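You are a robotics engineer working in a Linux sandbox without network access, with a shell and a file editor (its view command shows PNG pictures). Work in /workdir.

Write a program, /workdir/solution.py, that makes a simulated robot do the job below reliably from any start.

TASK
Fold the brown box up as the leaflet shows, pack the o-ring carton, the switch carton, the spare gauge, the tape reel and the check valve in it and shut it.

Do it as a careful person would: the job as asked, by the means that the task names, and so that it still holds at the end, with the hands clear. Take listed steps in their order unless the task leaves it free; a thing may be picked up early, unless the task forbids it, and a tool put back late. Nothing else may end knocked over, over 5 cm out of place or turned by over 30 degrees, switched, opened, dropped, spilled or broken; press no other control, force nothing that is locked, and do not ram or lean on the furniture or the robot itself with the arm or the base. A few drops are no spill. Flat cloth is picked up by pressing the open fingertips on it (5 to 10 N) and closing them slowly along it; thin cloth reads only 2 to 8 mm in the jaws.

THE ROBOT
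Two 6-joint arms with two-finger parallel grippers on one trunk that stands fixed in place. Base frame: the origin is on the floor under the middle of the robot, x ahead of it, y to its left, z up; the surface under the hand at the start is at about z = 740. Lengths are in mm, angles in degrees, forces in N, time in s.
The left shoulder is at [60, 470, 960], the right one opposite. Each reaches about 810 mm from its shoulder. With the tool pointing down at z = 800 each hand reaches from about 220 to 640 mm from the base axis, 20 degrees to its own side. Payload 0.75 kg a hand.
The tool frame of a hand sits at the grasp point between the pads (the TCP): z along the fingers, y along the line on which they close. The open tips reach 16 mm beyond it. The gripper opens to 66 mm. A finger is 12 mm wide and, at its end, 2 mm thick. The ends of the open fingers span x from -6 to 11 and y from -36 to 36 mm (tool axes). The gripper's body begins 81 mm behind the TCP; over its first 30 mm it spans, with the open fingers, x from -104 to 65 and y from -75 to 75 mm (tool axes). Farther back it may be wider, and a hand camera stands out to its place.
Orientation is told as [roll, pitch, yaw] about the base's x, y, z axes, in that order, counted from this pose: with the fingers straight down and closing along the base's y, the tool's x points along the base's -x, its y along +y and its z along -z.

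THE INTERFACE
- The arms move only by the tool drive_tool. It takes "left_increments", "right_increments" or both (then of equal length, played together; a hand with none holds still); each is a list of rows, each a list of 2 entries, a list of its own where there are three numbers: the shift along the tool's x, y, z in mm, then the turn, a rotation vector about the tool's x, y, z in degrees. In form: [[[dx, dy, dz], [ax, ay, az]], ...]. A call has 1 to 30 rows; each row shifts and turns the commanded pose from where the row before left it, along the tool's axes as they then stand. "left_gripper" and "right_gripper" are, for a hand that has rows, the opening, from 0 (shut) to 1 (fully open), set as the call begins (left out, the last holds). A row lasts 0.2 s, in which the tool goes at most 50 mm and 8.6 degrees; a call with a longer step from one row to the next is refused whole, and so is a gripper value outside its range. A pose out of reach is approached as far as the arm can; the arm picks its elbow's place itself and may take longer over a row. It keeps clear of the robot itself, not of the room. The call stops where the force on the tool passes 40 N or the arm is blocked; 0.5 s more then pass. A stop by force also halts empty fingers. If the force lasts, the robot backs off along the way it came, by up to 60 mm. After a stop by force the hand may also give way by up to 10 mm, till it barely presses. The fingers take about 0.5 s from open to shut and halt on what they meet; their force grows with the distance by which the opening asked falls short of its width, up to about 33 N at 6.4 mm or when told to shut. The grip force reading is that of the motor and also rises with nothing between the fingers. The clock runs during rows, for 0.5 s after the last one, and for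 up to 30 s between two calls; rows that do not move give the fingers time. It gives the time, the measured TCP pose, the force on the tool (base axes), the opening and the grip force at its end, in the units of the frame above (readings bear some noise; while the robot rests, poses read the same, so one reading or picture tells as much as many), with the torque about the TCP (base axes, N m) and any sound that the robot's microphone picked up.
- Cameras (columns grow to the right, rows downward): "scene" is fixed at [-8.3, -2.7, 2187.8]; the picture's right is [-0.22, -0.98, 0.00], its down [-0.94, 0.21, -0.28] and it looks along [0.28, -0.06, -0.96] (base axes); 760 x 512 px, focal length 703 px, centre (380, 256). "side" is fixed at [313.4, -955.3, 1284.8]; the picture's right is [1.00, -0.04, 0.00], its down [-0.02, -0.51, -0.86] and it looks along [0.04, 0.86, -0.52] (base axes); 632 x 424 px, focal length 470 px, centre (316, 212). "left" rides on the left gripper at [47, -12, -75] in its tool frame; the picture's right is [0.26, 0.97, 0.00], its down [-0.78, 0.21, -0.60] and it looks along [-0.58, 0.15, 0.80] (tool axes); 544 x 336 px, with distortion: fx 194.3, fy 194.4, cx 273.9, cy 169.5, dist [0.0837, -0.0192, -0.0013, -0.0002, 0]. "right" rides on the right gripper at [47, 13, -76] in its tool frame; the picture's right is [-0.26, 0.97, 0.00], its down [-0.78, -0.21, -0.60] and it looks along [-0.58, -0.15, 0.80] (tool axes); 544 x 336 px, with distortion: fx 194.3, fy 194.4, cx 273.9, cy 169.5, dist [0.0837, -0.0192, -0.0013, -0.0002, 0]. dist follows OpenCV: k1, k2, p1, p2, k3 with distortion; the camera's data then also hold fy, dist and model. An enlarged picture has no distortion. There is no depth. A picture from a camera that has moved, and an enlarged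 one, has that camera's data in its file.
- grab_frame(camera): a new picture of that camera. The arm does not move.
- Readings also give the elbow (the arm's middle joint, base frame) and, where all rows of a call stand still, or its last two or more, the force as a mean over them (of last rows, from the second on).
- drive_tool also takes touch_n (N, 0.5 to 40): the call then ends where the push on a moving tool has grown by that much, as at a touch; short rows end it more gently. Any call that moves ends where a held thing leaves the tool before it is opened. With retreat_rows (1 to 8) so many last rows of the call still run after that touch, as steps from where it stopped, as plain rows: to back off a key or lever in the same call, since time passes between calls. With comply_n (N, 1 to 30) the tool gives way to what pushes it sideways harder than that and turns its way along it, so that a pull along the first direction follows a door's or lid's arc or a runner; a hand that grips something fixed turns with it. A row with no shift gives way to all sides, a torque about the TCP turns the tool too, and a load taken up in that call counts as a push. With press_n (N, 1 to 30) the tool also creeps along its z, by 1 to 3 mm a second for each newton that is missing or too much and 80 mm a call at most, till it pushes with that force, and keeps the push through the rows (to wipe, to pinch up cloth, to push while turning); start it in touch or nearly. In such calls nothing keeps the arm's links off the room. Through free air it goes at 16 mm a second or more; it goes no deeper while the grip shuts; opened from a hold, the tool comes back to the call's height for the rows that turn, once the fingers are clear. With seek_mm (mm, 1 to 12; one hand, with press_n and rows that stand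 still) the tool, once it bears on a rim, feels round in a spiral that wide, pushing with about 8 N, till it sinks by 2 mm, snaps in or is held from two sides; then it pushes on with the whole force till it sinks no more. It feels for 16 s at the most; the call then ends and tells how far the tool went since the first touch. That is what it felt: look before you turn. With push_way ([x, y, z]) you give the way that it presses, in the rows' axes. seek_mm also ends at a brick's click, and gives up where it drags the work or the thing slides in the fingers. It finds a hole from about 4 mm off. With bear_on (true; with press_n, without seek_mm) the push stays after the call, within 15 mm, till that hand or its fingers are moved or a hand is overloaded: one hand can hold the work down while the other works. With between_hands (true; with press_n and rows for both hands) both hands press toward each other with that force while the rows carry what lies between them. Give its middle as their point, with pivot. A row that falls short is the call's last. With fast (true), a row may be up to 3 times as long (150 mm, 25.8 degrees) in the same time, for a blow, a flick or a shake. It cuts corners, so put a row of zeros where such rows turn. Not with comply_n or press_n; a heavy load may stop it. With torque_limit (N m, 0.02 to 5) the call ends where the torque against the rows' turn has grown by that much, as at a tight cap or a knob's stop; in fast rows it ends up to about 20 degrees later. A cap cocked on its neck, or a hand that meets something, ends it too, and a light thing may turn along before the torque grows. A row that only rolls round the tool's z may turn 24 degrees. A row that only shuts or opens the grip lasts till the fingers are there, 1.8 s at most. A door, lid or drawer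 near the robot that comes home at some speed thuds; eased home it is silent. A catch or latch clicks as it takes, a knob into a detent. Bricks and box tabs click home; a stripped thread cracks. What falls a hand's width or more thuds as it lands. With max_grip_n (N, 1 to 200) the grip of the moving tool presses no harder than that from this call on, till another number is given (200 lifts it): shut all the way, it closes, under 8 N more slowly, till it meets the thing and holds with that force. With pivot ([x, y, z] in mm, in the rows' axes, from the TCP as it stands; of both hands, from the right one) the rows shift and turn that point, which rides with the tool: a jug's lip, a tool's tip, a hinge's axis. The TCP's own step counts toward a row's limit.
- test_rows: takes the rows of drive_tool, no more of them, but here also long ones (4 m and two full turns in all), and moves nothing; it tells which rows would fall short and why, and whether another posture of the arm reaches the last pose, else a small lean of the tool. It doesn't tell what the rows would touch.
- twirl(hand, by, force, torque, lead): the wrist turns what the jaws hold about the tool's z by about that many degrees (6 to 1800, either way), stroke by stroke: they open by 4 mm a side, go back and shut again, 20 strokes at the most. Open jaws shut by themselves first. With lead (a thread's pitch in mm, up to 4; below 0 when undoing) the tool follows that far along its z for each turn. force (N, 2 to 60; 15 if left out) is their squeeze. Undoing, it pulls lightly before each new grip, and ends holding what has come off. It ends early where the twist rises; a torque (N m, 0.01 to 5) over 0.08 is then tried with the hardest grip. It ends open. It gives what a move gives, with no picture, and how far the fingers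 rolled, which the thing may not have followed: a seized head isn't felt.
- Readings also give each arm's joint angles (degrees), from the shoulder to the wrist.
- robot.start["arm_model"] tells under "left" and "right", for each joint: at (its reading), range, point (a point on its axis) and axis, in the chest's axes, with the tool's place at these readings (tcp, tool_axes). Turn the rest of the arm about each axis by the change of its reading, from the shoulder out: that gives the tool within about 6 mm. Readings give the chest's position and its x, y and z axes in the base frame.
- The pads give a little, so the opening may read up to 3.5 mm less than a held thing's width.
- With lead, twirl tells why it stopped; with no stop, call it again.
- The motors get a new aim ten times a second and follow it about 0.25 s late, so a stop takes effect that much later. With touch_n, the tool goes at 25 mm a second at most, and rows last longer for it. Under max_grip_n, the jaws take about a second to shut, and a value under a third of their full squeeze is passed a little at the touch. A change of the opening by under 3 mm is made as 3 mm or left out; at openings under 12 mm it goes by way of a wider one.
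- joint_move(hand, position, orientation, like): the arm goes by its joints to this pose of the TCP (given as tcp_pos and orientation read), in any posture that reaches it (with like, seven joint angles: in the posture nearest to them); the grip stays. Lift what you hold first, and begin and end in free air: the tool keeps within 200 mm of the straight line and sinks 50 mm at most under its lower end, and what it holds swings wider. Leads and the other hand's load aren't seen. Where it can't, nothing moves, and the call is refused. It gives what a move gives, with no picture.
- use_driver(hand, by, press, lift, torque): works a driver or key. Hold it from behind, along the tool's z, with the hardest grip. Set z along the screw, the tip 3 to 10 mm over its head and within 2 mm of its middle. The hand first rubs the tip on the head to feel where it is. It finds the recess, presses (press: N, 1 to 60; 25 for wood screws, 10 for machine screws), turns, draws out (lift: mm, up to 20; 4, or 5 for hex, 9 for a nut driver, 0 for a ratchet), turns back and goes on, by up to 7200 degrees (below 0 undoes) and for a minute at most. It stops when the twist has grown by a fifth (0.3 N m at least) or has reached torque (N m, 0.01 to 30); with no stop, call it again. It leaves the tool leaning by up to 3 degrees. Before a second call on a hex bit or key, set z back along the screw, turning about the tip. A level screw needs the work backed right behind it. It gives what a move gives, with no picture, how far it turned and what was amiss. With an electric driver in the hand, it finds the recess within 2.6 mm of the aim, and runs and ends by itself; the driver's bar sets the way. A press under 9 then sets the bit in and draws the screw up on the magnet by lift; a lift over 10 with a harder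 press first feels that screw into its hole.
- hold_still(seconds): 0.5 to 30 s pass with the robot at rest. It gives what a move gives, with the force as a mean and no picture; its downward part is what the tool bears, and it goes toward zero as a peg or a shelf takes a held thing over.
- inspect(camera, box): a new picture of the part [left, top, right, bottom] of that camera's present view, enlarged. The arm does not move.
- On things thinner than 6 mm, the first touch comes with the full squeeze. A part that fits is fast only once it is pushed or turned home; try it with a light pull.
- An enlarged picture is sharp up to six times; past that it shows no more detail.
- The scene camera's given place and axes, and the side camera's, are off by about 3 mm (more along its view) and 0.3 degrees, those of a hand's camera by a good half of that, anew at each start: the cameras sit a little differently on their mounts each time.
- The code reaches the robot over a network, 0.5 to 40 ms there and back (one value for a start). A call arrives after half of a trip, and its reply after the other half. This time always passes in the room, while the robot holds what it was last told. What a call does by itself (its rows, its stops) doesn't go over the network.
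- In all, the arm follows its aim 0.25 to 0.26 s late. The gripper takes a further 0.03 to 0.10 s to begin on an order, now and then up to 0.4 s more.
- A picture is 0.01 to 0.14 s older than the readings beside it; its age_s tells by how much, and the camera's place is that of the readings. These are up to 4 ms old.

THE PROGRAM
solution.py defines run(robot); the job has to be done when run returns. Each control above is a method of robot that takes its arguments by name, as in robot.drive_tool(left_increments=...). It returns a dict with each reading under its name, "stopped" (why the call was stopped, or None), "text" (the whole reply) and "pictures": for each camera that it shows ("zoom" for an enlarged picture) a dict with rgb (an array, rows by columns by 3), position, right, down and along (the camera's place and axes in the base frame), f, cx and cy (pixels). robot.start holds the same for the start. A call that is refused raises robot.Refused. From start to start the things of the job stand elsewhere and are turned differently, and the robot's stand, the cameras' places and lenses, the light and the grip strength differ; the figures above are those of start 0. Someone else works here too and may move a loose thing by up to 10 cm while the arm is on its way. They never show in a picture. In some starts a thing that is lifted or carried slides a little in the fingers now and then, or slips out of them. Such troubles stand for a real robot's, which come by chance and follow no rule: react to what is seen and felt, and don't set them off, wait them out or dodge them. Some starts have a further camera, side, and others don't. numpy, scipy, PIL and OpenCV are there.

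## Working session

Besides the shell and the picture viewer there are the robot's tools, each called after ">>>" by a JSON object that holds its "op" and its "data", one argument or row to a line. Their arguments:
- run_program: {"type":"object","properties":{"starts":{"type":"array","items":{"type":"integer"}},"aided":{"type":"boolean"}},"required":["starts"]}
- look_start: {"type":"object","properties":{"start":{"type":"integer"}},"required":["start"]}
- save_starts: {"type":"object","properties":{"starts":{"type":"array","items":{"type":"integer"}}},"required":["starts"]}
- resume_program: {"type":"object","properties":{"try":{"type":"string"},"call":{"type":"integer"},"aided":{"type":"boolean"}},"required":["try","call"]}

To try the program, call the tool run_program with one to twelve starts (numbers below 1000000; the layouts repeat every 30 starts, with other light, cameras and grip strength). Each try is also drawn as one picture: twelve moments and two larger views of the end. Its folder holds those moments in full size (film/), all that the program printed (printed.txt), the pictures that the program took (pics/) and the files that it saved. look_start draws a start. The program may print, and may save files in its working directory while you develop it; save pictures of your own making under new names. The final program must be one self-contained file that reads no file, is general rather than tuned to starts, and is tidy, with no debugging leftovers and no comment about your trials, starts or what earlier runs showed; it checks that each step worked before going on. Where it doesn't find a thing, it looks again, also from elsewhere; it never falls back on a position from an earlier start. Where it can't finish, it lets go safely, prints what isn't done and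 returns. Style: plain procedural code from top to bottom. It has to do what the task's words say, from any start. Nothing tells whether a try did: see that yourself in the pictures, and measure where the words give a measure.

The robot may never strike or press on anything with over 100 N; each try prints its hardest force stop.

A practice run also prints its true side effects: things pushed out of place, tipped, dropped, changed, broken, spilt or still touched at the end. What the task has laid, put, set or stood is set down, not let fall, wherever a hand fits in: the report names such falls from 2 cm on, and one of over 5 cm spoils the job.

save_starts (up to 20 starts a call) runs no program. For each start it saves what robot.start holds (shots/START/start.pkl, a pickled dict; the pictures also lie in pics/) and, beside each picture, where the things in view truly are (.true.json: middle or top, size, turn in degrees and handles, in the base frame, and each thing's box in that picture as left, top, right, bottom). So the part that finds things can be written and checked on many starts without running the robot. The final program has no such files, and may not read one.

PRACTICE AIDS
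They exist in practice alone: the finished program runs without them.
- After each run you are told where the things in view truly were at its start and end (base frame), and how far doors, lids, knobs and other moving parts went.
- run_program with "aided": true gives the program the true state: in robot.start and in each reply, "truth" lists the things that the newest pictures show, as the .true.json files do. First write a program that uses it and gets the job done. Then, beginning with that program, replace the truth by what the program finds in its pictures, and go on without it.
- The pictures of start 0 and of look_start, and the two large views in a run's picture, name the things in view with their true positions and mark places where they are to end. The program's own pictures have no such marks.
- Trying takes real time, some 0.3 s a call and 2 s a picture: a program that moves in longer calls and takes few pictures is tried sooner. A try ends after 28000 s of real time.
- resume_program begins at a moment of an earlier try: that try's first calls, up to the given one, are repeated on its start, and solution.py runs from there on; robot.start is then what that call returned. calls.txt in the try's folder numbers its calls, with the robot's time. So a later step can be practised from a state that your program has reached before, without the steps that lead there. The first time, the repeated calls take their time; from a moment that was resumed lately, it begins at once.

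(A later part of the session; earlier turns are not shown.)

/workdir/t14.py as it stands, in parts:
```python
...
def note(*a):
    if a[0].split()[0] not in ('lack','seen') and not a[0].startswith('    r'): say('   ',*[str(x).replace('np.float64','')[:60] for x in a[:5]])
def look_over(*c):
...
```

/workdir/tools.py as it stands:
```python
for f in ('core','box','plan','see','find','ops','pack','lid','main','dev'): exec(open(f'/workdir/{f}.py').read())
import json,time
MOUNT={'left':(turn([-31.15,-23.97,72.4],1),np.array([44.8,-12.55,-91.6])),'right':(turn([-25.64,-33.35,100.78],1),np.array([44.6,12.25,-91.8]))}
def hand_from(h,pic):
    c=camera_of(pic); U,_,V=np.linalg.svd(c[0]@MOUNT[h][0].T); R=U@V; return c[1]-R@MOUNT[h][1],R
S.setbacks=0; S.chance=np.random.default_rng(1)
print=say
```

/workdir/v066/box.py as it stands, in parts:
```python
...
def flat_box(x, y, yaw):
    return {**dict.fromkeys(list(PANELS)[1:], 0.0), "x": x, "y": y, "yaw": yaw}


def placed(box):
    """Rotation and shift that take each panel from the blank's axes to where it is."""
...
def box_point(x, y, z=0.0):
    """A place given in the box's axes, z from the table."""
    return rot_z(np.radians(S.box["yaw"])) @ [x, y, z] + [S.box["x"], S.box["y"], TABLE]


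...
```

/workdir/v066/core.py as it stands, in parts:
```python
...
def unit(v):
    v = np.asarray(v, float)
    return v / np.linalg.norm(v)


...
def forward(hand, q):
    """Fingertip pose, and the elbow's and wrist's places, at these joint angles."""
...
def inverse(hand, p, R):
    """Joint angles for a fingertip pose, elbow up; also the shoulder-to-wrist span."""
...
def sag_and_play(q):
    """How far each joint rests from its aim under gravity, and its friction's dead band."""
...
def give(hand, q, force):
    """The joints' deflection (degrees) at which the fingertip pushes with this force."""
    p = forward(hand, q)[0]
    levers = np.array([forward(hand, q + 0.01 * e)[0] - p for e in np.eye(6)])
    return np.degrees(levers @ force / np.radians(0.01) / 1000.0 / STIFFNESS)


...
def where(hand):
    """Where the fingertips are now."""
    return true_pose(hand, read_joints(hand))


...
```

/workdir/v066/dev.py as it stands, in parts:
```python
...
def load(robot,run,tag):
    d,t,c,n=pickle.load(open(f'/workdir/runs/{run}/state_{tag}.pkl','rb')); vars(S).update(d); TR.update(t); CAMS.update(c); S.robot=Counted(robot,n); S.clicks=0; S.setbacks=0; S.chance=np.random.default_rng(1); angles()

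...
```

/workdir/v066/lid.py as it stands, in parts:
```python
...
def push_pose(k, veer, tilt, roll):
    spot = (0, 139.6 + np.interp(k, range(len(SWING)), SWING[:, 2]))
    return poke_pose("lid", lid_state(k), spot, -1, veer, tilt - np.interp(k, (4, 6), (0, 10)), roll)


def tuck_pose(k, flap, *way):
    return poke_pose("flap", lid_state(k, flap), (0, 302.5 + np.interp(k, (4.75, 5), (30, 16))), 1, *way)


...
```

View /workdir/v/a.png

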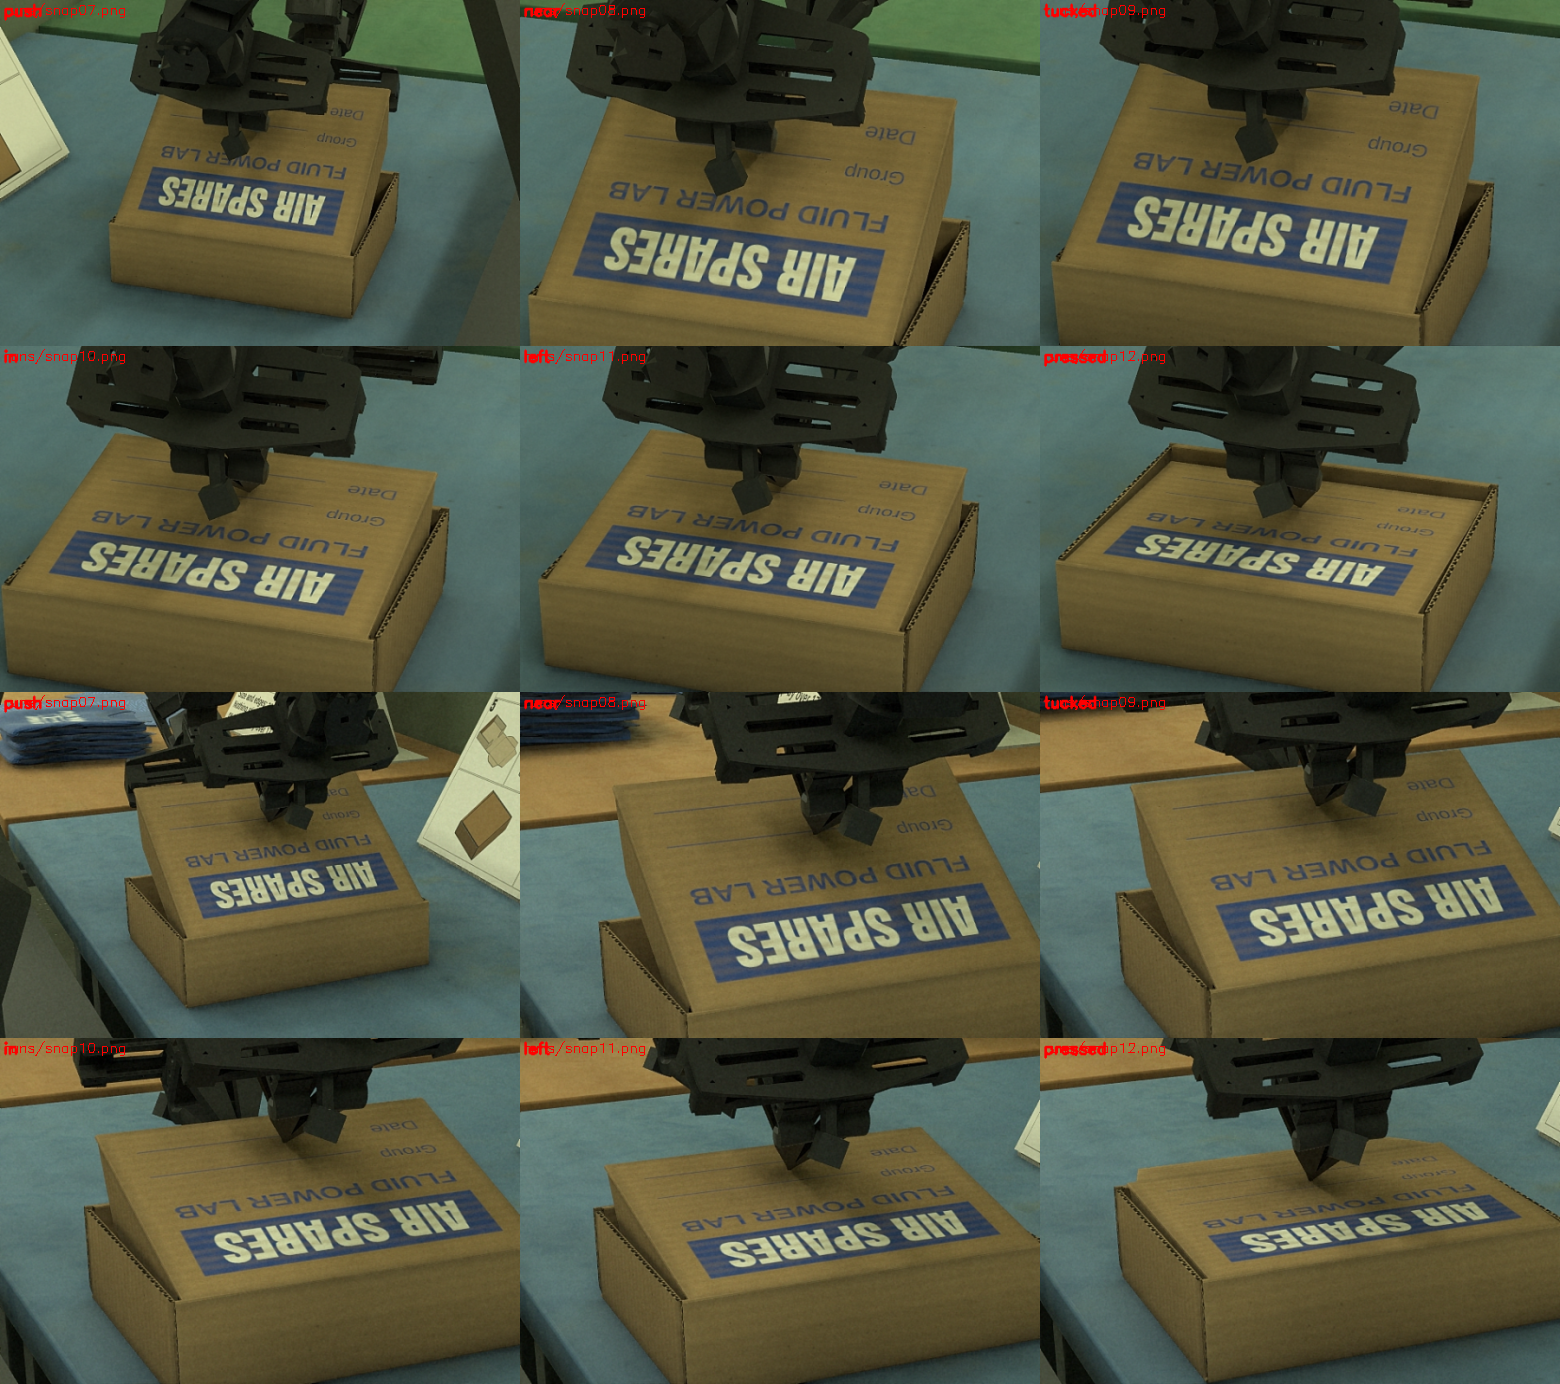

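```bash
cd /workdir; for r in 063 064 065; do grep -h -E "^(bend flap|lift|grip|up|under|tucked|in |left|pressed)" runs/${r}_start*/log.txt 2>/dev/null | sed -e 's/np.float64//g' -e 's/rot \[[^]]*\] //' -e 's/  */ /g' | cut -c1-140 | head -24; echo "-- $r"; done; grep -h "^lift" runs/066_start*/log.txt; ls -d v0* 
```

```text
gripped l d [-0.4 2. -0.3] F [0.1 0.3 2.2] w 38.7 16.2 | box [ 333. 23. 741. -176.]
gripped r d [ 1.2 -1.1 -0.6] F [-0.8 0.1 0.9] w 23.4 16.3 | 
pressed l d [-1.6 0.2 0.1] F [-3. 5.5 21. ] w 65.7 0.1 | box [ 392. 83. 741. -180.]
pressed l d [-0.3 0.2 -0.1] F [-1.7 3.4 18.3] w 65.1 0.0 | box [398. 83. 741. 178.]
pressed l d [1.8 1.5 0.3] F [ 6.9 -4.4 10.2] w 65.7 0.0 | 
pressed l d [2.7 1.2 0.4] F [ 6.5 -4. 11.2] w 65.7 0.1 | 
pressed l d [-0.3 1.4 1.1] F [-2.3 2.4 20. ] w 64.8 0.0 | BE+=95 box [401. 11. 742. 180.]
pressed r d [-0.9 0.6 -0.4] F [-2.7 -3.7 19.5] w 58.8 0.1 | box [403. 84. 742. 179.]
pressed r d [ 0.4 0.8 -0.6] F [-3.4 -3.1 19.3] w 59.4 0.1 | box [401. 82. 742. 179.]
pressed r d [ 0.7 -1.8 0.1] F [ 4.1 2.1 10.3] w 59.7 0.1 | W+=24 box [ 401. 84. 742. -178.]
pressed r d [ 0.3 -2.1 -0. ] F [-0.8 0.1 13.2] w 58.8 0.0 | box [ 405. 87. 742. -180.]
pressed r d [ 1.7 -1.8 0.2] F [ 2. 1.4 12.9] w 59.1 0.3 | box [ 405. 88. 742. -180.]
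pressed r d [ 2.4 -1.9 0.6] F [ 4.1 2.8 11. ] w 59.7 0.0 | box [408. 90. 742. 180.]
pressed r d [1.9 0.6 0.4] F [ 6.7 4.8 10.3] w 58.5 0.1 | box [411. 92. 742. 179.]
pressed r d [ 2. -1.8 0.1] F [ 1.4 1.2 12.2] w 59.4 0.0 | 
pressed r d [1.9 0.2 0.3] F [ 3.6 3.8 10.9] w 57.6 0.1 | box [415. 95. 742. 178.]
pressed r d [ 1. -1.6 0. ] F [-1.5 -0.4 13.2] w 58.2 0.2 | 
pressed r d [ 2.7 -2.5 0.3] F [4.8 2.4 9.8] w 60.0 0.1 | box [421. 98. 742. 176.]
pressed r d [ 1. -2.1 0.1] F [5.5 3.5 9.9] w 60.0 0.0 | box [426. 100. 742. 175.]
pressed r d [ 2.5 -0.4 0.3] F [5.1 4.6 8.1] w 59.7 0.0 | box [428. 102. 742. 174.]
pressed r d [ 1.1 -1.5 0.4] F [ 1.4 1.3 12.3] w 57.3 0.0 | box [410. 111. 742. 176.]
pressed r d [ 0.1 -2.9 0. ] F [-0.4 0.8 12.9] w 59.1 0.0 | 
pressed r d [ 0.7 -1. 0.5] F [-4.8 -3. 19.8] w 57.9 0.0 | BE+=94
pressed r d [ 1.2 -1.2 0.6] F [-6.5 -4.5 23.4] w 60.0 0.0 | 
-- 063
gripped l d [ 0.3 -1.7 -0.9] F [0.2 0.3 2.2] w 38.7 15.3 | box [ 333. 23. 741. -176.]
gripped r d [ 0.5 -1.1 0.1] F [ 1.8 -0.2 4.8] w 23.4 16.0 | 
gripped r d [-1.5 1.4 -1.6] F [ 0.5 -0.1 4.7] w 29.0 15.1 | box [409. 97. 741. 158.]
gripped r d [-0. -1.4 -0.6] F [0.2 0.3 1.1] w 23.3 16.0 | box [495. 30. 741. 170.]
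gripped l d [-1.4 1.4 -1.4] F [-0.8 0.1 2.9] w 50.8 14.2 | S+=23 W+=13 W-=3 box [451. 85. 742. 172.]
gripped r d [-1.2 1.1 -2.4] F [0.2 0.2 1. ] w 29.2 16.1 | box [ 425. 56. 741. -167.]
gripped l d [-1.2 0.9 -0.9] F [ 0.2 -0. 2.8] w 50.8 14.4 | 
gripped r d [-0.7 -0.1 -2.1] F [0.4 0.5 2.3] w 29.1 15.7 | box [ 436. 50. 741. -164.]
gripped l d [ 1.9 3.1 -1.4] F [1.8 0.2 3.7] w 38.8 15.3 | 
gripped r d [-0.3 1. -0.4] F [0.5 0.5 3. ] w 23.3 16.5 | 
gripped l d [ 0.4 0.9 -0.9] F [ 0.3 -0.6 1.3] w 38.8 13.1 | box [ 432. 35. 741. -172.]
gripped r d [-0.8 0.9 -1. ] F [-0.3 0.1 1.4] w 29.1 14.1 | 
gripped r d [-0.5 -0.9 -0.9] F [0.6 0.2 1.6] w 29.2 14.2 | box [480. 164. 741. 179.]
gripped l d [0.2 0.3 0.5] F [ 2.7 -0.5 -0.7] w 38.7 15.4 | box [423. 66. 741. 145.]
gripped r d [-2.8 0.1 -0.6] F [-0. -0.2 0.9] w 0.0 18.7 | 
gripped r d [-0.5 0.2 -0.7] F [0.6 0. 1.1] w 29.3 15.7 | 
gripped l d [-0.4 -0.8 -1.4] F [ 0.3 -0.1 2. ] w 50.6 16.0 | 
gripped r d [-1.9 -1.1 -1.8] F [0.2 0.3 2. ] w 23.3 15.8 | 
gripped r d [-0. 1.2 0. ] F [-0.7 -0. -0.6] w 41.0 13.7 | box [423. -63. 741. -19.]
gripped l d [-0.9 0.7 -0.5] F [ 0.5 -0.2 2.1] w 38.7 15.2 | 
gripped r d [ 0.6 -0. 0.3] F [ 1.9 1.1 -1.8] w 0.0 0.1 | box [478. 175. 741. 162.]
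gripped r d [ 0.2 -0.3 -0.1] F [0.5 0.1 1.5] w 23.3 14.8 | 
gripped r d [-0.9 -1.6 -1.8] F [-0.8 -0.3 1.9] w 29.1 14.9 | 
gripped r d [-2. -0.8 -2.8] F [-1.5 -1.1 1.6] w 41.0 14.4 | 
-- 064
gripped l d [-0. -0.5 -1.3] F [0.2 0.3 2.2] w 38.7 15.5 | box [ 333. 23. 741. -176.]
gripped r d [ 0.1 -0.8 0.7] F [0.9 0.7 1.4] w 23.4 15.4 | 
gripped r d [-0.8 -0.1 -0.8] F [1.9 0.5 3.2] w 23.4 16.0 | 
gripped r d [-0. 0.1 -0.3] F [1.4 0.6 0.4] w 23.4 15.7 | 
gripped r d [-1.6 -2. -1.5] F [-0.9 0.3 1.1] w 23.3 15.7 | box [495. 30. 741. 170.]
gripped r d [ 2. 0.1 -1.4] F [-2.5 -0.5 0.8] w 29.2 16.4 | box [ 425. 56. 741. -167.]
gripped l d [-0.5 0.2 0.2] F [0.2 0.2 3.2] w 50.6 14.1 | 
gripped r d [-1.6 0.6 -1.3] F [-0.5 -0.3 1.3] w 29.1 15.4 | box [ 436. 50. 741. -164.]
gripped l d [-2.5 0.3 -1.5] F [0.5 0.2 2.4] w 38.8 14.0 | 
gripped r d [-0.5 1.5 0.4] F [ 0.3 -0.1 2.6] w 23.3 16.2 | 
gripped l d [-2.1 -0.3 -1. ] F [ 0.4 -0. 1.5] w 38.8 14.6 | box [ 432. 35. 741. -172.]
gripped r d [2.1 2.7 1.5] F [-0.2 -0.1 -0.7] w 29.1 14.1 | 
gripped r d [1. 2.4 0.7] F [-1.2 -1.3 0.6] w 29.2 14.7 | box [480. 164. 741. 179.]
gripped l d [ 0.4 -0.7 -1.5] F [ 0.8 -0.2 0.9] w 0.0 5.6 | box [438. 29. 741. 164.]
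gripped l d [-1.8 0.3 -1.4] F [-0.2 0.5 2.8] w 50.5 15.3 | 
gripped r d [-1.6 -1.2 -1.1] F [-0.1 0.5 2.1] w 41.0 14.0 | 
gripped l d [-1.5 0.4 -1.1] F [ 0.4 -0.4 0.9] w 38.9 15.3 | 
gripped r d [-0.2 1.2 -0.7] F [-1.4 -0.4 0.8] w 41.0 14.2 | box [423. -63. 741. -19.]
gripped l d [ 0. -0.3 -0.9] F [ 0.5 -0.2 1.5] w 38.9 14.9 | 
gripped r d [ 0. -0.3 -0.3] F [1.2 0. 1.7] w 23.3 15.8 | box [478. 175. 741. 162.]
gripped r d [-0.7 -1.1 -1. ] F [ 0.4 -0.1 4.9] w 29.1 14.4 | 
gripped r d [-3. -0.7 -3.6] F [-1.5 -1. 1.2] w 41.0 14.8 | 
gripped r d [-1.5 0. -3.3] F [-0.3 -0.3 2.4] w 41.0 15.1 | 
gripped l d [ 3.2 -1.5 1.2] F [ 0.6 0.4 -0.5] w 50.6 14.0 | box [440. -68. 741. -3.]
-- 065
lift 0.79 right [0, 0, 14, 1]
lift 0.85 right [0, 0, 14, 1]
lift 1.04 right [0, 0, 21, 1]
lift 0.89 right [0, 0, 14, 1]
lift 1.03 right [0, 0, 21, 1]
lift 0.94 right [0, 0, 14, 1]
lift 0.91 left [0, 0, 14, -1]
lift 1.07 left [0, 0, 21, -1]
v066
```

```bash
cd /workdir; cat > t25.py <<'E'
exec(open('/workdir/tools.py').read())
S.box={**flat_box(382,35,180),'side+':90,'side-':90,'front':90,'rim':90,'inner':90,'flap':64,'wing+':92,'wing-':92}
S.offset={h:np.zeros(6) for h in HANDS}
rear=unit(box_point(0,1)-box_point(0,0)); B=np.column_stack([rear,UP,np.cross(rear,UP)])
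for hand,(p,R,_) in (('right',push_pose(4,0,50,0)),('left',tuck_pose(4,110,0,57,0))):
    q=inverse(hand,p,R)[0]
    C=np.array([(forward(hand,q+give(hand,q,0.1*f))[0]-p)@B/0.1 for f in B.T]); print(hand,q.round(),'\n',C.round(2))
    sag,play=sag_and_play(q); print('play mm',[((forward(hand,q+play*e)[0]-p)@B).round(1) for e in np.eye(6)])
for u in (44,):
  for b in (90,86):
    for f in (65,85,90,95,100,105,110):
        for a in np.arange(30,0,-.2):
            R,t=placed({**S.box,'x':0,'y':0,'yaw':0,'back':b,'lid':180-a-b,'flap':f})['flap']; P=R@[0,347,-1.5]+t
            if P[2]-TABLE<56: print(b,f,'alpha %.1f tip y %.1f'%(a,P[1])); break
E
python3 t25.py; for s in 5 10 14; do echo == $s; sed -n '/^#### done packing/,$p' runs/066_start$s/log.txt | sed -e 's/np.float64//g' -e 's/rot \[[^]]*\] //' -e 's/  */ /g' | grep -E "^(rim|near|tucked| [lr] d|in|left|pressed|end)" | head -8 | cut -c1-150; done
```

```text
right [ 47.  37.  87.  67.  34. -93.] 
 [[ 3.3 -1.2 -3.6]
 [-1.2  2.8 -0.5]
 [-3.6 -0.5  7.6]]
play mm [array([-1.3, -0. ,  2.2]), array([ 1. , -7.6,  0.9]), array([ 1.6, -2.6,  1.5]), array([-0.1,  0.1, -0. ]), array([-0. ,  0. ,  0.2]), array([-0.,  0.,  0.])]
left [  31.   27.  115.   90.   46. -132.] 
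 [[ 3.1  1.2  2.2]
 [ 1.2  2.5 -1. ]
 [ 2.2 -1.   5.4]]
play mm [array([1.3, 0. , 1.6]), array([-0.6, -4.9,  1. ]), array([-1.3, -1.9,  2.1]), array([ 0.1,  0.2, -0.2]), array([0.1, 0.1, 0.2]), array([0., 0., 0.])]
90 65 alpha 12.6 tip y -100.8
90 85 alpha 15.0 tip y -87.5
90 90 alpha 15.6 tip y -83.8
90 95 alpha 15.8 tip y -80.1
90 100 alpha 16.2 tip y -76.2
90 105 alpha 16.2 tip y -72.4
90 110 alpha 16.2 tip y -68.5
86 65 alpha 12.6 tip y -97.1
86 85 alpha 15.2 tip y -83.8
86 90 alpha 15.6 tip y -80.1
86 95 alpha 16.0 tip y -76.3
86 100 alpha 16.2 tip y -72.5
86 105 alpha 16.2 tip y -68.7
86 110 alpha 16.4 tip y -64.8
== 5
rim r d [-6.8 0.9 0.8] F [-0.4 1.1 26.1] w 0.0 0.0 | rim=94 inner=85
near r d [-0.1 0.5 -0.5] F [-0.6 -0.6 -1.9] w 0.0 0.1 | back=91 box [373. -44. 741. -1.]
tucked r d [0.4 0.8 2.7] F [-2.7 -6.3 1.1] w 0.0 0.1 | lid=66 flap=120 box [373. -41. 741. -1.]
 l d [-4.3 0.1 -3. ] F [0.1 2.1 3.1] w 0.0 26.2 | 
in r d [-2.5 5. 3.3] F [ 2.6 1.3 -2.2] w 0.0 0.0 | lid=83 flap=92 box [375. -36. 741. -1.]
left l d [-1.6 2.4 -3.2] F [-2.7 4.2 1.9] w 0.0 25.4 | 
pressed l d [-1.6 3.1 -2.5] F [-1.4 -0.1 10.1] w 0.0 25.4 | lid=95 flap=85
end l d [-1.3 -0.7 -0.7] F [-0.8 0.9 -1.8] w 0.0 26.4 | 
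== 10
rim l d [-4.3 3.3 -0.2] F [-0.8 0.7 24.6] w 0.0 0.5 | 
near l d [-0.7 0.1 -0.1] F [-1.5 1. -0.4] w 0.0 0.6 | back=91
tucked l d [-0.1 -1.8 3.2] F [-2.7 6. 1.1] w 0.0 0.6 | lid=66 flap=116 box [ 371. 31. 741. -178.]
 r d [-3.1 -0.1 -1.1] F [ 0.1 -2. 3.3] w 0.0 8.5 | 
in l d [-3.6 -7.1 2.8] F [ 2.3 -2.1 -2.3] w 0.0 0.3 | lid=83 flap=92 box [ 373. 26. 741. -179.]
left r d [ 0.4 -2.2 -0.4] F [-2.2 -3.7 1.6] w 0.0 8.2 | 
pressed r d [ 0.4 -3.1 -1.2] F [-0.3 2.6 8.3] w 0.0 8.2 | lid=95 flap=85
end r d [ 1.1 -0.6 -1.2] F [-0.5 0.6 -1.8] w 0.0 7.8 | 
== 14
rim l d [-2.4 3.1 0.1] F [-0.9 -1.2 23.4] w 0.0 0.1 | 
near l d [ 0.2 0.6 -0.4] F [-2.7 1.8 0.6] w 0.0 0.0 | back=90
tucked l d [-0.1 -1.2 1.7] F [-2.4 6.6 1.7] w 0.0 0.0 | lid=68 flap=112 box [ 372. 30. 741. -179.]
 r d [-5.2 -1.4 -5.1] F [-0.5 -3.2 3.1] w 0.0 25.6 | 
in l d [-4.2 -6.2 2.4] F [ 2.3 -1.9 -2.1] w 0.0 0.1 | lid=84 flap=92 box [ 374. 26. 741. -179.]
left r d [-1.5 -2. -2.2] F [-2.5 -3.4 2. ] w 0.0 25.2 | 
pressed r d [-1.9 -2.9 -1.6] F [-1.1 0.5 10.2] w 0.0 25.5 | lid=95 flap=85
end r d [-2.7 -0.7 -0.8] F [ 0.5 0. -1.4] w 0.0 25.6 | 
```

```bash
cd /workdir; cat > sim2d.py <<'E'
import numpy as np
np.set_printoptions(precision=1,suppress=True,linewidth=170)
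r=np.radians
def d(a): return np.stack([np.cos(a),np.sin(a)],-1)
def n(a): return np.stack([np.sin(a),-np.cos(a)],-1)   # outer normal
def spot(l,f=None,s=80,u=30,b=90):
    H=np.array([86.5,1.5])+53.1*d(r(b))
    if f is None: return H+s*d(r(b+l))+1.5*n(r(b+l)),-n(r(b+l))
    return H+162.9*d(r(b+l))+u*d(r(b+l+f))+1.5*n(r(b+l+f)),-n(r(b+l+f))
def cross(a,b): return a[...,0]*b[...,1]-a[...,1]*b[...,0]
def simulate(plan,N=200,seed=0,err=1.0,steps=450,feq=66,verbose=False,**fix):
    """plan: list of (tag,P1,F1,P2,F2,weight); linear in between"""
    g=np.random.default_rng(seed); U=lambda a,b:g.uniform(a,b,N)
    P=dict(mup=U(.5,1.1),mut=U(.25,.55),W=U(1.5,2.5),k=U(1.5,2.6),muc=U(.3,.55)); P.update({k:np.full(N,v) for k,v in fix.items()})
    e1,e2=err*g.normal(0,2.2,(N,2)),err*g.normal(0,2.2,(N,2)); ey=err*g.normal(0,2,N)
    K1,K2=np.linalg.inv([[3.3,-1.2],[-1.2,2.8]]),np.linalg.inv([[3.1,1.2],[1.2,2.5]])
    C1,C2=np.linalg.inv(K1),np.linalg.inv(K2)
    q=np.c_[ey,np.full(N,r(90)),np.full(N,r(plan[0][5])),np.full(N,r(feq-3))]; v=np.zeros((N,4))
    X=[plan[0][1]+e1+[1,6],plan[0][3]+e2]; V=[np.zeros((N,2)),np.zeros((N,2))]
    eq=np.c_[np.full(N,r(39)),np.full(N,r(.58*plan[0][5]-13)),np.full(N,r(feq))]; kk=P['k'][:,None]*57.3*np.array([1.1,1.05,1]); hf=np.zeros((N,3))
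    tf=np.zeros(N); T=np.zeros((4,N)); kc=8.; M=np.array([60,3.5e5,6e5,5e4]); m=25.; out={}; hold=1
    for a,b in zip(plan,plan[1:]):
      ns=int(steps*b[6])
      for i in range(ns):
        w=min(1,(i+1)/(ns*.85)); G=[(1-w)*(a[1]+C1@a[2])+w*(b[1]+C1@b[2])+e1,(1-w)*(a[3]+C2@a[4])+w*(b[3]+C2@b[4])+e2]
        ph=np.cumsum(q[:,1:],1); D=d(ph); Nn=n(ph)
        O=np.c_[86.5+q[:,0],np.full(N,1.5)]; H=O+53.1*D[:,0]; C=H+162.9*D[:,1]; E=C+44.5*D[:,2]
        Q=np.zeros((N,4)); down=P['W'].copy()
        def vel(pt,lv):
            u=np.c_[v[:,0],np.zeros(N)]
            for j,o in enumerate((O,H,C)[:lv]): x=pt-o; u=u+v[:,j+1,None]*np.c_[-x[:,1],x[:,0]]
            return u
        def apply(pt,F,lv,ext=True):
            if ext: Q[:,0]+=F[:,0]; down[:]-=F[:,1]
            for j,o in enumerate((O,H,C)[:lv]): Q[:,j+1]+=cross(pt-o,F)
        Fn=[]
        for j,(o,L,lv) in enumerate(((H,163,2),(C,45.5,3))):
            x=X[j]-o; s=(x*D[:,j+1]).sum(1); gap=(x*Nn[:,j+1]).sum(1)-1.5
            Nf=np.where((s>-1)&(s<L)&(gap>-4),np.maximum(0,-kc*gap),0)
            T[j]=np.clip(T[j]+kc*((V[j]-vel(X[j],lv))*D[:,j+1]).sum(1),-P['mup']*Nf,P['mup']*Nf)
            F=-Nf[:,None]*Nn[:,j+1]+T[j][:,None]*D[:,j+1]; apply(X[j],F,lv); Fn.append((Nf,s))
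            V[j]=.85*V[j]+((G[j]-X[j])@(K1,K2)[j]-F)/m; 
        tip=E+1.5*Nn[:,2]; dy,dz=-78+q[:,0]-tip[:,0],56-tip[:,1]; inside=(dy>0)&(dz>0); top=inside&(dz<dy); ut=vel(tip,3)
        Nf=kc*np.where(inside,np.minimum(dy,dz),0)
        T[2]=np.clip(T[2]-kc*np.where(top,ut[:,0]-v[:,0],ut[:,1]),-P['muc']*Nf,P['muc']*Nf)
        apply(tip,np.where(top[:,None],np.c_[T[2],Nf],np.c_[Nf,T[2]]),3,False)
        apply(H+.55*(C-H),np.tile([0,-.2],(N,1)),2,False)
        al=180-np.degrees(ph[:,1]); bmin=r(87.3-(al-16)*.15)
        Q[:,1]+=kc*2800*(np.maximum(0,bmin-q[:,1])-np.maximum(0,q[:,1]-r(90.5)))
        eq=np.maximum(eq,.58*q[:,1:]-r(13)); hf=np.clip(hf-kk*30*v[:,1:],-kk*r(5),kk*r(5)); Q[:,1:]+=hf-kk*(q[:,1:]-eq)
        lim=P['mut']*np.maximum(down,0)+(20 if b[0]=='held' else 0); tf=np.clip(tf-kc*v[:,0],-lim,lim); Q[:,0]+=tf
        v=.9*v+Q/M; q+=v; X=[X[0]+V[0],X[1]+V[1]]
      out[b[0]]=dict(y=q[:,0]-ey,back=np.degrees(q[:,1]),lid=np.degrees(q[:,2]),flap=np.degrees(q[:,3]),N1=Fn[0][0],N2=Fn[1][0],u=Fn[1][1],d1z=X[0][:,1]-b[1][1]-e1[:,1],d2y=X[1][:,0]-b[3][0]-e2[:,0],d2z=X[1][:,1]-b[3][1]-e2[:,1],tipy=tip[:,0]-q[:,0],tipz=tip[:,1])
      if verbose: print('%-7s'%b[0],' '.join('%s %s'%(k,np.percentile(x,(5,50,95)).round(1 if k[0]=='N' else 0)) for k,x in out[b[0]].items()).replace('. ',' ').replace('.]',']').replace('  ',' '))
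    last=out[plan[-1][0]]; ok=(last['tipz']<53)&(last['tipy']>-80)
    return ok,out,P
Z=np.zeros(2)
def old():
    def push(l,F): p,i=spot(l,s=110); return p,F*i
    def tuck(l,f,u=30,gap=0): p,i=spot(l,f,u=u); return p-gap*i,max(0,f-65)/22*i
    pl=[('',*push(58,1.3),*tuck(58,65,gap=12),58,1),('held',*push(58,.8),*tuck(58,65,gap=12),0,2),('near',*push(58,.8),*tuck(58,65,gap=5),0,1)]
    for f,F in ((65,.8),(85,1.1),(105,1.5),(125,1.8)): pl.append(('t%d'%f,*push(58,F),*tuck(58,f),0,1))
    pl+=[('74',*push(73.75,2),*tuck(73.75,120),0,2),('in',*push(79,2),*tuck(79,106,16),0,1)]
    p=pl[-1][3]; pl.append(('left',*push(79,2),p+[-42,27],Z,0,1)); pl.append(('end',*push(84,2),p+[-42,27],Z,0,1))
    return pl
if __name__=='__main__':
    import time; t=time.time(); ok,out,P=simulate(old(),verbose=True); print(ok.mean(),time.time()-t)
    for k,x in P.items(): print(k,[ok[(x>a)&(x<=b)].mean().round(2) for a,b in zip(*(lambda e:(e,e[1:]))(np.percentile(x,(0,33,66,100))))])
E
python3 sim2d.py
```

```text
held    y [-0 -0 -0] back [88 90 90] lid [58 58 60] flap [63 63 63] N1 [0.5 0.6 0.8] N2 [0 0 0] u [24 30 36] d1z [-1 -0 0] d2y [-0 -0 0] d2z [-0 0 0] tipy [-92 -90 -87] tipz [113 119 125]
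near    y [-0 -0 -0] back [88 90 90] lid [58 59 60] flap [63 63 64] N1 [0.5 0.6 0.8] N2 [0 0 0.1] u [24 30 36] d1z [-1 -0 0] d2y [-0 0 0] d2z [-0 -0 0] tipy [-92 -90 -86] tipz [113 119 124]
t65     y [-0 -0 -0] back [87 89 90] lid [58 59 61] flap [63 63 69] N1 [0.4 0.6 0.8] N2 [0 0.1 0.5] u [24 30 36] d1z [-1 -0 0] d2y [-1 -0 0] d2z [-0 0 0] tipy [-92 -90 -84] tipz [113 117 122]
t85     y [-0 0 0] back [85 86 88] lid [61 63 65] flap [70 76 82] N1 [0.3 0.7 0.9] N2 [0.5 0.9 1.4] u [23 30 36] d1z [-2 -2 -1] d2y [-1 -1 0] d2z [-1 -1 -0] tipy [-88 -82 -77] tipz [102 107 111]
t105    y [0 0 3] back [85 85 85] lid [63 64 66] flap [83 92 98] N1 [0.9 1.4 1.6] N2 [1.5 2.1 2.7] u [23 29 36] d1z [-3 -2 -2] d2y [-3 -2 -1] d2z [-1 -1 -0] tipy [-78 -71 -66] tipz [ 93 99 104]
t125    y [0 1 6] back [84 85 85] lid [62 64 66] flap [ 99 108 116] N1 [2 2.6 3 ] N2 [2.4 3.3 4.1] u [23 29 36] d1z [-2 -1 -0] d2y [-4 -2 -1] d2z [-2 -1 -0] tipy [-68 -59 -54] tipz [ 90 96 101]
74      y [0 2 7] back [87 87 88] lid [75 77 79] flap [100 108 114] N1 [1.8 2.5 3.1] N2 [2 2.6 3.2] u [23 29 36] d1z [-2 -0 1] d2y [-3 -1 1] d2z [-2 -1 -0] tipy [-74 -67 -62] tipz [49 55 61]
in      y [-0 2 7] back [87 88 89] lid [79 81 83] flap [94 94 95] N1 [1.6 2.5 3.5] N2 [0.3 1.2 1.8] u [ 8 18 26] d1z [-2 0 2] d2y [-2 1 5] d2z [-3 -1 2] tipy [-78 -78 -78] tipz [35 42 49]
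left    y [-0 2 6] back [88 88 89] lid [80 82 84] flap [94 94 95] N1 [1 1.4 1.9] N2 [0 0 0] u [-19 -10 -0] d1z [-3 -2 -1] d2y [-0 -0 -0] d2z [0 0 0] tipy [-78 -78 -78] tipz [32 39 45]
end     y [-0 2 6] back [88 89 89] lid [84 86 88] flap [91 93 93] N1 [0.9 1.2 1.7] N2 [0 0 0] u [-35 -27 -18] d1z [-4 -2 -1] d2y [0 0 0] d2z [-0 0 0] tipy [-78 -78 -78] tipz [18 24 31]
0.995 2.019014596939087
mup [np.float64(0.98), np.float64(1.0), np.float64(1.0)]
mut [np.float64(0.98), np.float64(1.0), np.float64(1.0)]
W [np.float64(1.0), np.float64(1.0), np.float64(1.0)]
k [np.float64(1.0), np.float64(0.98), np.float64(1.0)]
muc [np.float64(1.0), np.float64(1.0), np.float64(0.99)]
```

```bash
cd /workdir; sed -i 's/P=dict(mup=U(.5,1.1),mut=U(.25,.55),W=U(1.5,2.5),k=U(1.5,2.6),muc=U(.3,.55))/P=dict(mup=U(.4,1.1),mut=U(.2,.5),W=U(1.2,2.2),k=U(.8,1.6),muc=U(.3,.55),st=U(1,3))/; s/((G\[j\]-X\[j\])@(K1,K2)\[j\]-F)/(P["st"][:,None]*(G[j]-X[j])@(K1,K2)[j]-F)/' sim2d.py; python3 sim2d.py; grep -h "mass\|weigh" shots/0/pics/*scene*.true.json | head -3; python3 -c "
import json,glob
d=json.load(open(glob.glob('/workdir/shots/0/pics/*scene*.true.json')[0])); print(str(d)[:900])"
```

```text
held    y [-0 -0 -0] back [89 89 90] lid [58 59 61] flap [63 63 63] N1 [0.2 0.3 0.4] N2 [0 0 0] u [23 30 36] d1z [-1 -1 -1] d2y [-0 -0 0] d2z [-0 -0 0] tipy [-93 -91 -88] tipz [111 117 123]
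near    y [-0 -0 -0] back [89 89 90] lid [58 59 61] flap [63 63 64] N1 [0.2 0.3 0.4] N2 [0 0 0.1] u [23 29 35] d1z [-1 -1 -1] d2y [-0 -0 0] d2z [-0 0 0] tipy [-93 -91 -87] tipz [111 117 123]
t65     y [-0 -0 -0] back [88 89 90] lid [58 60 61] flap [63 63 71] N1 [0.1 0.2 0.4] N2 [0 0 0.3] u [23 29 35] d1z [-1 -1 -1] d2y [-0 -0 0] d2z [-0 0 0] tipy [-93 -90 -85] tipz [111 116 121]
t85     y [-0 0 0] back [85 87 89] lid [60 62 65] flap [71 79 86] N1 [0.2 0.5 0.8] N2 [0.3 0.6 1 ] u [21 28 35] d1z [-2 -2 -2] d2y [-0 1 1] d2z [-1 -1 -0] tipy [-88 -81 -75] tipz [101 105 110]
t105    y [-0 0 3] back [85 85 87] lid [61 64 67] flap [ 87 98 108] N1 [0.8 1.5 2.5] N2 [1.1 1.6 2.4] u [21 28 35] d1z [-2 -2 -2] d2y [-0 2 3] d2z [-1 -1 0] tipy [-76 -68 -61] tipz [ 91 97 102]
t125    y [-0 0 8] back [85 85 87] lid [60 64 67] flap [102 123 134] N1 [1.7 3.2 4.6] N2 [1.7 2.6 3.8] u [20 27 34] d1z [-2 -1 -1] d2y [0 3 5] d2z [-1 0 2] tipy [-63 -49 -41] tipz [ 88 94 100]
74      y [-0 1 9] back [87 87 89] lid [75 77 79] flap [103 122 130] N1 [1.8 2.9 4.6] N2 [1.5 2.2 3.3] u [20 27 33] d1z [-3 -2 -0] d2y [1 4 6] d2z [-0 1 3] tipy [-71 -57 -51] tipz [50 55 60]
in      y [0 2 9] back [88 88 89] lid [80 82 84] flap [ 94 96 108] N1 [0.9 2.7 4.9] N2 [0 1.8 2.9] u [ 6 15 21] d1z [-4 -2 1] d2y [-0 2 6] d2z [-2 -0 3] tipy [-78 -78 -67] tipz [33 40 47]
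left    y [-0 2 9] back [88 88 89] lid [81 83 84] flap [93 94 94] N1 [0.2 0.6 1.1] N2 [0 0 0] u [-21 -12 -1] d1z [-5 -4 -2] d2y [-0 0 0] d2z [-0 -0 0] tipy [-78 -78 -78] tipz [30 36 43]
end     y [-0 2 9] back [89 89 90] lid [85 87 89] flap [90 92 93] N1 [0.4 0.6 1 ] N2 [0 0 0] u [-36 -28 -19] d1z [-5 -4 -3] d2y [-0 -0 0] d2z [-0 -0 0] tipy [-78 -78 -78] tipz [16 22 28]
0.96 2.0381672382354736
mup [np.float64(0.89), np.float64(1.0), np.float64(1.0)]
mut [np.float64(0.94), np.float64(0.97), np.float64(0.99)]
W [np.float64(0.95), np.float64(0.98), np.float64(0.96)]
k [np.float64(1.0), np.float64(0.92), np.float64(0.96)]
muc [np.float64(0.98), np.float64(0.92), np.float64(0.97)]
st [np.float64(0.98), np.float64(0.91), np.float64(0.99)]
{'time_s': 0.0, 'things': [{'name': 'brown box', 'centre': [333.0, 23.0, 741.0], 'size': [203.0, 173.0, 3.0], 'yaw': -176.0, 'tilt': 0, 'foot_top_z': [740.0, 743.0], 'box': [293, 248, 388, 362]}, {'name': 'o-ring carton', 'centre': [360.0, 293.0, 750.0], 'size': [60.0, 40.0, 20.0], 'yaw': -36.0, 'tilt': 0, 'foot_top_z': [740.0, 760.0], 'box': [188, 300, 214, 328]}, {'name': 'brown box inside', 'top': [334.0, 21.0, 743.0], 'size': [176.0, 136.0], 'yaw': -176.0}, {'name': 'switch carton', 'centre': [650.0, -234.0, 750.0], 'size': [65.0, 30.0, 20.0], 'yaw': 8.0, 'tilt': 0, 'foot_top_z': [740.0, 760.0], 'box': [408, 127, 431, 160]}, {'name': 'spare gauge', 'centre': [391.0, -499.0, 751.0], 'size': [42.0, 57.0, 22.0], 'yaw': -63.0, 'tilt': 0, 'foot_top_z': [740.0, 762.0], 'box': [553, 213, 577, 237]}, {'name': 'tape reel', 'centre': [291.0, 381.0, 748.0], 'size': [52.0, 52.0, 17.0], 'yaw': -1
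```

```bash
cd /workdir; python3 - <<'E'
s=open('sim2d.py').read()
s=s.replace("C1@a[2]","a[2]@C1").replace("C1@b[2]","b[2]@C1").replace("C2@a[4]","a[4]@C2").replace("C2@b[4]","b[4]@C2")
s=s.replace("b[1][1]","b[1][...,1]").replace("b[3][0]","b[3][...,0]").replace("b[3][1]","b[3][...,1]")
s=s.replace("np.full(N,r(plan[0][5]))","r(plan[0][5])+np.zeros(N)").replace("np.full(N,r(.58*plan[0][5]-13))","r(.58*plan[0][5]-13)+np.zeros(N)")
s=s.replace("H+s*d(r(b+l))","H+np.asarray(s)[...,None]*d(r(b+l))").replace("u*d(r(b+l+f))","np.asarray(u)[...,None]*d(r(b+l+f))")
s=s.replace("P.update({k:np.full(N,v) for k,v in fix.items()})","P.update({k:U(*v) for k,v in fix.items()})")
open('sim2d.py','w').write(s)
E
cat > opt2d.py <<'E'
from sim2d import *
import sys,time
A=lambda x:np.asarray(x,float)[...,None]
def new(s,l0,u,f1,f2,f3,Nb,Hb,Vf,Ts,lag):
    o=np.ones_like(s*1.0)
    def push(l,w): p,i=spot(l*o,s=s); return p,A(60/s+w*Nb)*i+A(w*Hb)*[-1,0]
    def tuck(l,f,w,u=u,gap=0): p,i=spot(l*o,f*o,u=u*o); return p-gap*i,A(np.maximum(0,f*o-65)/Ts)*i+A(w*Vf)*[0,1]
    pl=[('',*push(l0,0),*tuck(l0,65,0,gap=12),l0,1),('held',*push(l0,0),*tuck(l0,65,0,gap=12),0,1),('near',*push(l0,0),*tuck(l0,65,0,gap=5),0,1)]
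    for w in (0,.33,.67,1): pl.append(('t%.1f'%w,*push(l0,w),*tuck(l0-lag*w,65+w*(f1-65),w),0,1))
    pl+=[('74',*push(74,1),*tuck(74-lag,f2,1),0,2),('in',*push(80,1),*tuck(80,f3,.3,16),0,1)]
    p=pl[-1][3]; pl.append(('left',*push(80,.3),p+[-42,27],Z,0,1)); pl.append(('end',*push(85,.3),p+[-42,27],Z,0,.6))
    return pl
names='s l0 u f1 f2 f3 Nb Hb Vf Ts lag'.split()
HARD=dict(mup=(.25,.8),mut=(.15,.45))
if __name__=='__main__':
    for mup in ((.25,.4),(.4,.6)):
        ok,out,P=simulate(old(),N=300,mup=mup,err=1.3); print('old',mup,ok.mean(),np.percentile(out['t125']['y'],(5,50,95)),np.percentile(out['t125']['flap'],(5,50,95)))
    mean=np.array([80,61,30,120,120,108,1.5,1,.5,22,1.]); sd=np.array([20,3,4,8,8,8,1,1,.7,5,2.]); g=np.random.default_rng(0)
    lo=np.array([45,52,20,100,100,95,0,-1,-1,12,-4]); hi=np.array([130,66,38,145,140,130,6,5,3,60,8])
    for it in range(9):
        X=np.clip(g.normal(mean,sd,(2500,11)),lo,hi); ok,out,P=simulate(new(*X.T),N=2500,seed=it,err=1.4,steps=300,**HARD)
        sc=ok*(1+np.clip(out['74']['tipy']+78,0,10)/10)-abs(out['in']['y'])/25
        Zs=(X-mean)/sd; F=np.c_[np.ones(len(X)),Zs,*[(x-x.mean())/x.std() for x in P.values()]]; c=np.linalg.lstsq(F,sc,rcond=None)[0][1:12]
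        print(it,ok.mean().round(3),sc.mean().round(2),dict(zip(names,mean.round(1).tolist())),(c*100).round(),flush=True)
        mean=np.clip(mean+sd*np.clip(c*7,-.8,.8),lo,hi); sd*=.9
    ok,out,P=simulate(new(*mean),N=400,err=1.4,verbose=True,**HARD); print(ok.mean()); print('old',simulate(old(),N=400,err=1.4,**HARD)[0].mean())
E
time python3 opt2d.py
```

```text
old (0.25, 0.4) 0.38333333333333336 [ 0.1 14.4 25.9] [ 74.7  89.6 129.1]
old (0.4, 0.6) 0.8033333333333333 [ 0.1  1.1 20.5] [ 77.7 120.2 132.6]
0 0.708 1.17 {'s': 80.0, 'l0': 61.0, 'u': 30.0, 'f1': 120.0, 'f2': 120.0, 'f3': 108.0, 'Nb': 1.5, 'Hb': 1.0, 'Vf': 0.5, 'Ts': 22.0, 'lag': 1.0} [-19.  -4.  18.   4.   7.   2.  -2.  -4.  -5.  -2. -10.]
1 0.845 1.51 {'s': 64.0, 'l0': 60.1, 'u': 33.2, 'f1': 122.3, 'f2': 123.8, 'f3': 109.2, 'Nb': 1.4, 'Hb': 0.7, 'Vf': 0.2, 'Ts': 21.4, 'lag': -0.4} [-8. -4. 11.  3.  3. -0. -1. -1.  0. -1. -4.]
2 0.854 1.57 {'s': 53.8, 'l0': 59.4, 'u': 35.9, 'f1': 123.7, 'f2': 125.2, 'f3': 109.0, 'Nb': 1.3, 'Hb': 0.6, 'Vf': 0.3, 'Ts': 21.1, 'lag': -0.8} [ 3. -2.  1.  2.  2. -2.  2. -2. -1. -0. -0.]
3 0.886 1.65 {'s': 57.4, 'l0': 59.0, 'u': 36.1, 'f1': 124.6, 'f2': 126.0, 'f3': 108.3, 'Nb': 1.5, 'Hb': 0.5, 'Vf': 0.2, 'Ts': 21.0, 'lag': -0.9} [-0. -2. -0.  3.  1.  1.  1. -3. -1. -1.  0.]
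4 0.894 1.67 {'s': 57.2, 'l0': 58.7, 'u': 36.0, 'f1': 125.9, 'f2': 126.3, 'f3': 108.8, 'Nb': 1.5, 'Hb': 0.3, 'Vf': 0.2, 'Ts': 20.6, 'lag': -0.8} [ 1. -2. -1.  0. -2. -0. -1. -0. -1. -2. -1.]
5 0.896 1.68 {'s': 57.9, 'l0': 58.4, 'u': 35.8, 'f1': 126.0, 'f2': 125.6, 'f3': 108.6, 'Nb': 1.5, 'Hb': 0.3, 'Vf': 0.2, 'Ts': 20.2, 'lag': -1.0} [ 1. -5.  1.  1.  0.  1. -2.  0.  1.  0. -1.]
6 0.9 1.7 {'s': 58.3, 'l0': 57.9, 'u': 36.0, 'f1': 126.5, 'f2': 125.8, 'f3': 108.9, 'Nb': 1.4, 'Hb': 0.4, 'Vf': 0.2, 'Ts': 20.2, 'lag': -1.0} [-2. -2. -2. -1.  0.  1.  1. -1. -1. -2.  0.]
7 0.897 1.69 {'s': 57.0, 'l0': 57.7, 'u': 35.8, 'f1': 126.3, 'f2': 125.8, 'f3': 109.3, 'Nb': 1.4, 'Hb': 0.3, 'Vf': 0.2, 'Ts': 19.8, 'lag': -1.0} [ 2. -2. -0.  2.  0. -2.  0. -0. -1.  2.  0.]
8 0.908 1.71 {'s': 58.1, 'l0': 57.4, 'u': 35.7, 'f1': 126.7, 'f2': 125.9, 'f3': 108.8, 'Nb': 1.4, 'Hb': 0.3, 'Vf': 0.1, 'Ts': 20.1, 'lag': -1.0} [ 2.  1. -1. -1. -2.  2.  4. -1. -1. -1.  2.]
held    y [-0 -0 -0] back [87 90 91] lid [57 59 63] flap [63 63 63] N1 [0.3 0.6 0.9] N2 [0 0 0] u [20 33 48] d1z [-2 -1 -0] d2y [-0 0 0] d2z [-0 0 0] tipy [-96 -91 -83] tipz [103 117 131]
near    y [-0 -0 -0] back [87 90 91] lid [57 59 63] flap [63 63 65] N1 [0.3 0.6 0.9] N2 [0 0 0.1] u [20 33 48] d1z [-2 -1 -0] d2y [-0 -0 0] d2z [-0 0 0] tipy [-96 -91 -83] tipz [102 117 130]
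t0.0    y [-0 -0 -0] back [87 90 91] lid [57 59 63] flap [63 63 72] N1 [0.3 0.6 0.9] N2 [0 0 0.3] u [21 33 47] d1z [-2 -1 -0] d2y [-0 -0 0] d2z [-0 0 0] tipy [-96 -91 -81] tipz [102 116 128]
t0.3    y [-0 -0 0] back [86 88 90] lid [57 61 66] flap [63 80 90] N1 [0.4 0.9 1.5] N2 [0 0.6 1.1] u [17 31 43] d1z [-2 -2 -1] d2y [-0 1 2] d2z [-1 -1 -0] tipy [-95 -82 -73] tipz [ 93 102 126]
t0.7    y [-0 -0 3] back [85 87 89] lid [58 64 71] flap [ 63 104 116] N1 [0.7 2.1 3.1] N2 [0 1.6 2.8] u [13 29 41] d1z [-3 -2 -2] d2y [1 3 6] d2z [-1 0 1] tipy [-86 -65 -56] tipz [ 79 93 124]
t1.0    y [-0 -0 10] back [85 86 89] lid [57 64 73] flap [ 63 130 145] N1 [0.6 3.7 5.2] N2 [0 2.6 4.6] u [ 2 29 41] d1z [-4 -2 -1] d2y [ 1 5 10] d2z [1 2 5] tipy [-90 -45 -34] tipz [ 76 93 121]
74      y [-0 0 11] back [87 88 90] lid [73 78 82] flap [ 53 132 146] N1 [1.1 3.4 5 ] N2 [0 2.3 3.9] u [ 6 30 41] d1z [-4 -2 -0] d2y [ 2 6 10] d2z [2 4 6] tipy [-107 -49 -40] tipz [44 56 68]
in      y [-0 0 12] back [88 89 91] lid [77 80 86] flap [ 35 105 126] N1 [1.2 4.7 8.2] N2 [0 2 3.3] u [-1 17 28] d1z [-4 -0 3] d2y [1 3 7] d2z [-1 1 4] tipy [-115 -70 -55] tipz [25 43 56]
left    y [-0 0 12] back [88 89 91] lid [79 84 88] flap [36 93 94] N1 [0 0.3 2.1] N2 [0 0 0] u [-31 -16 38] d1z [-4 -3 -1] d2y [-0 0 0] d2z [-0 -0 0] tipy [-115 -78 -78] tipz [17 31 56]
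end     y [-0 0 12] back [88 89 91] lid [80 87 91] flap [29 91 94] N1 [0.7 1.3 4.8] N2 [0 0 0] u [-41 -27 40] d1z [-3 -2 2] d2y [-0 -0 0] d2z [-0 0 0] tipy [-117 -78 -78] tipz [ 8 21 56]
0.885
old 0.69
real	0m51.476s
user	0m52.367s
sys	0m0.044s
```

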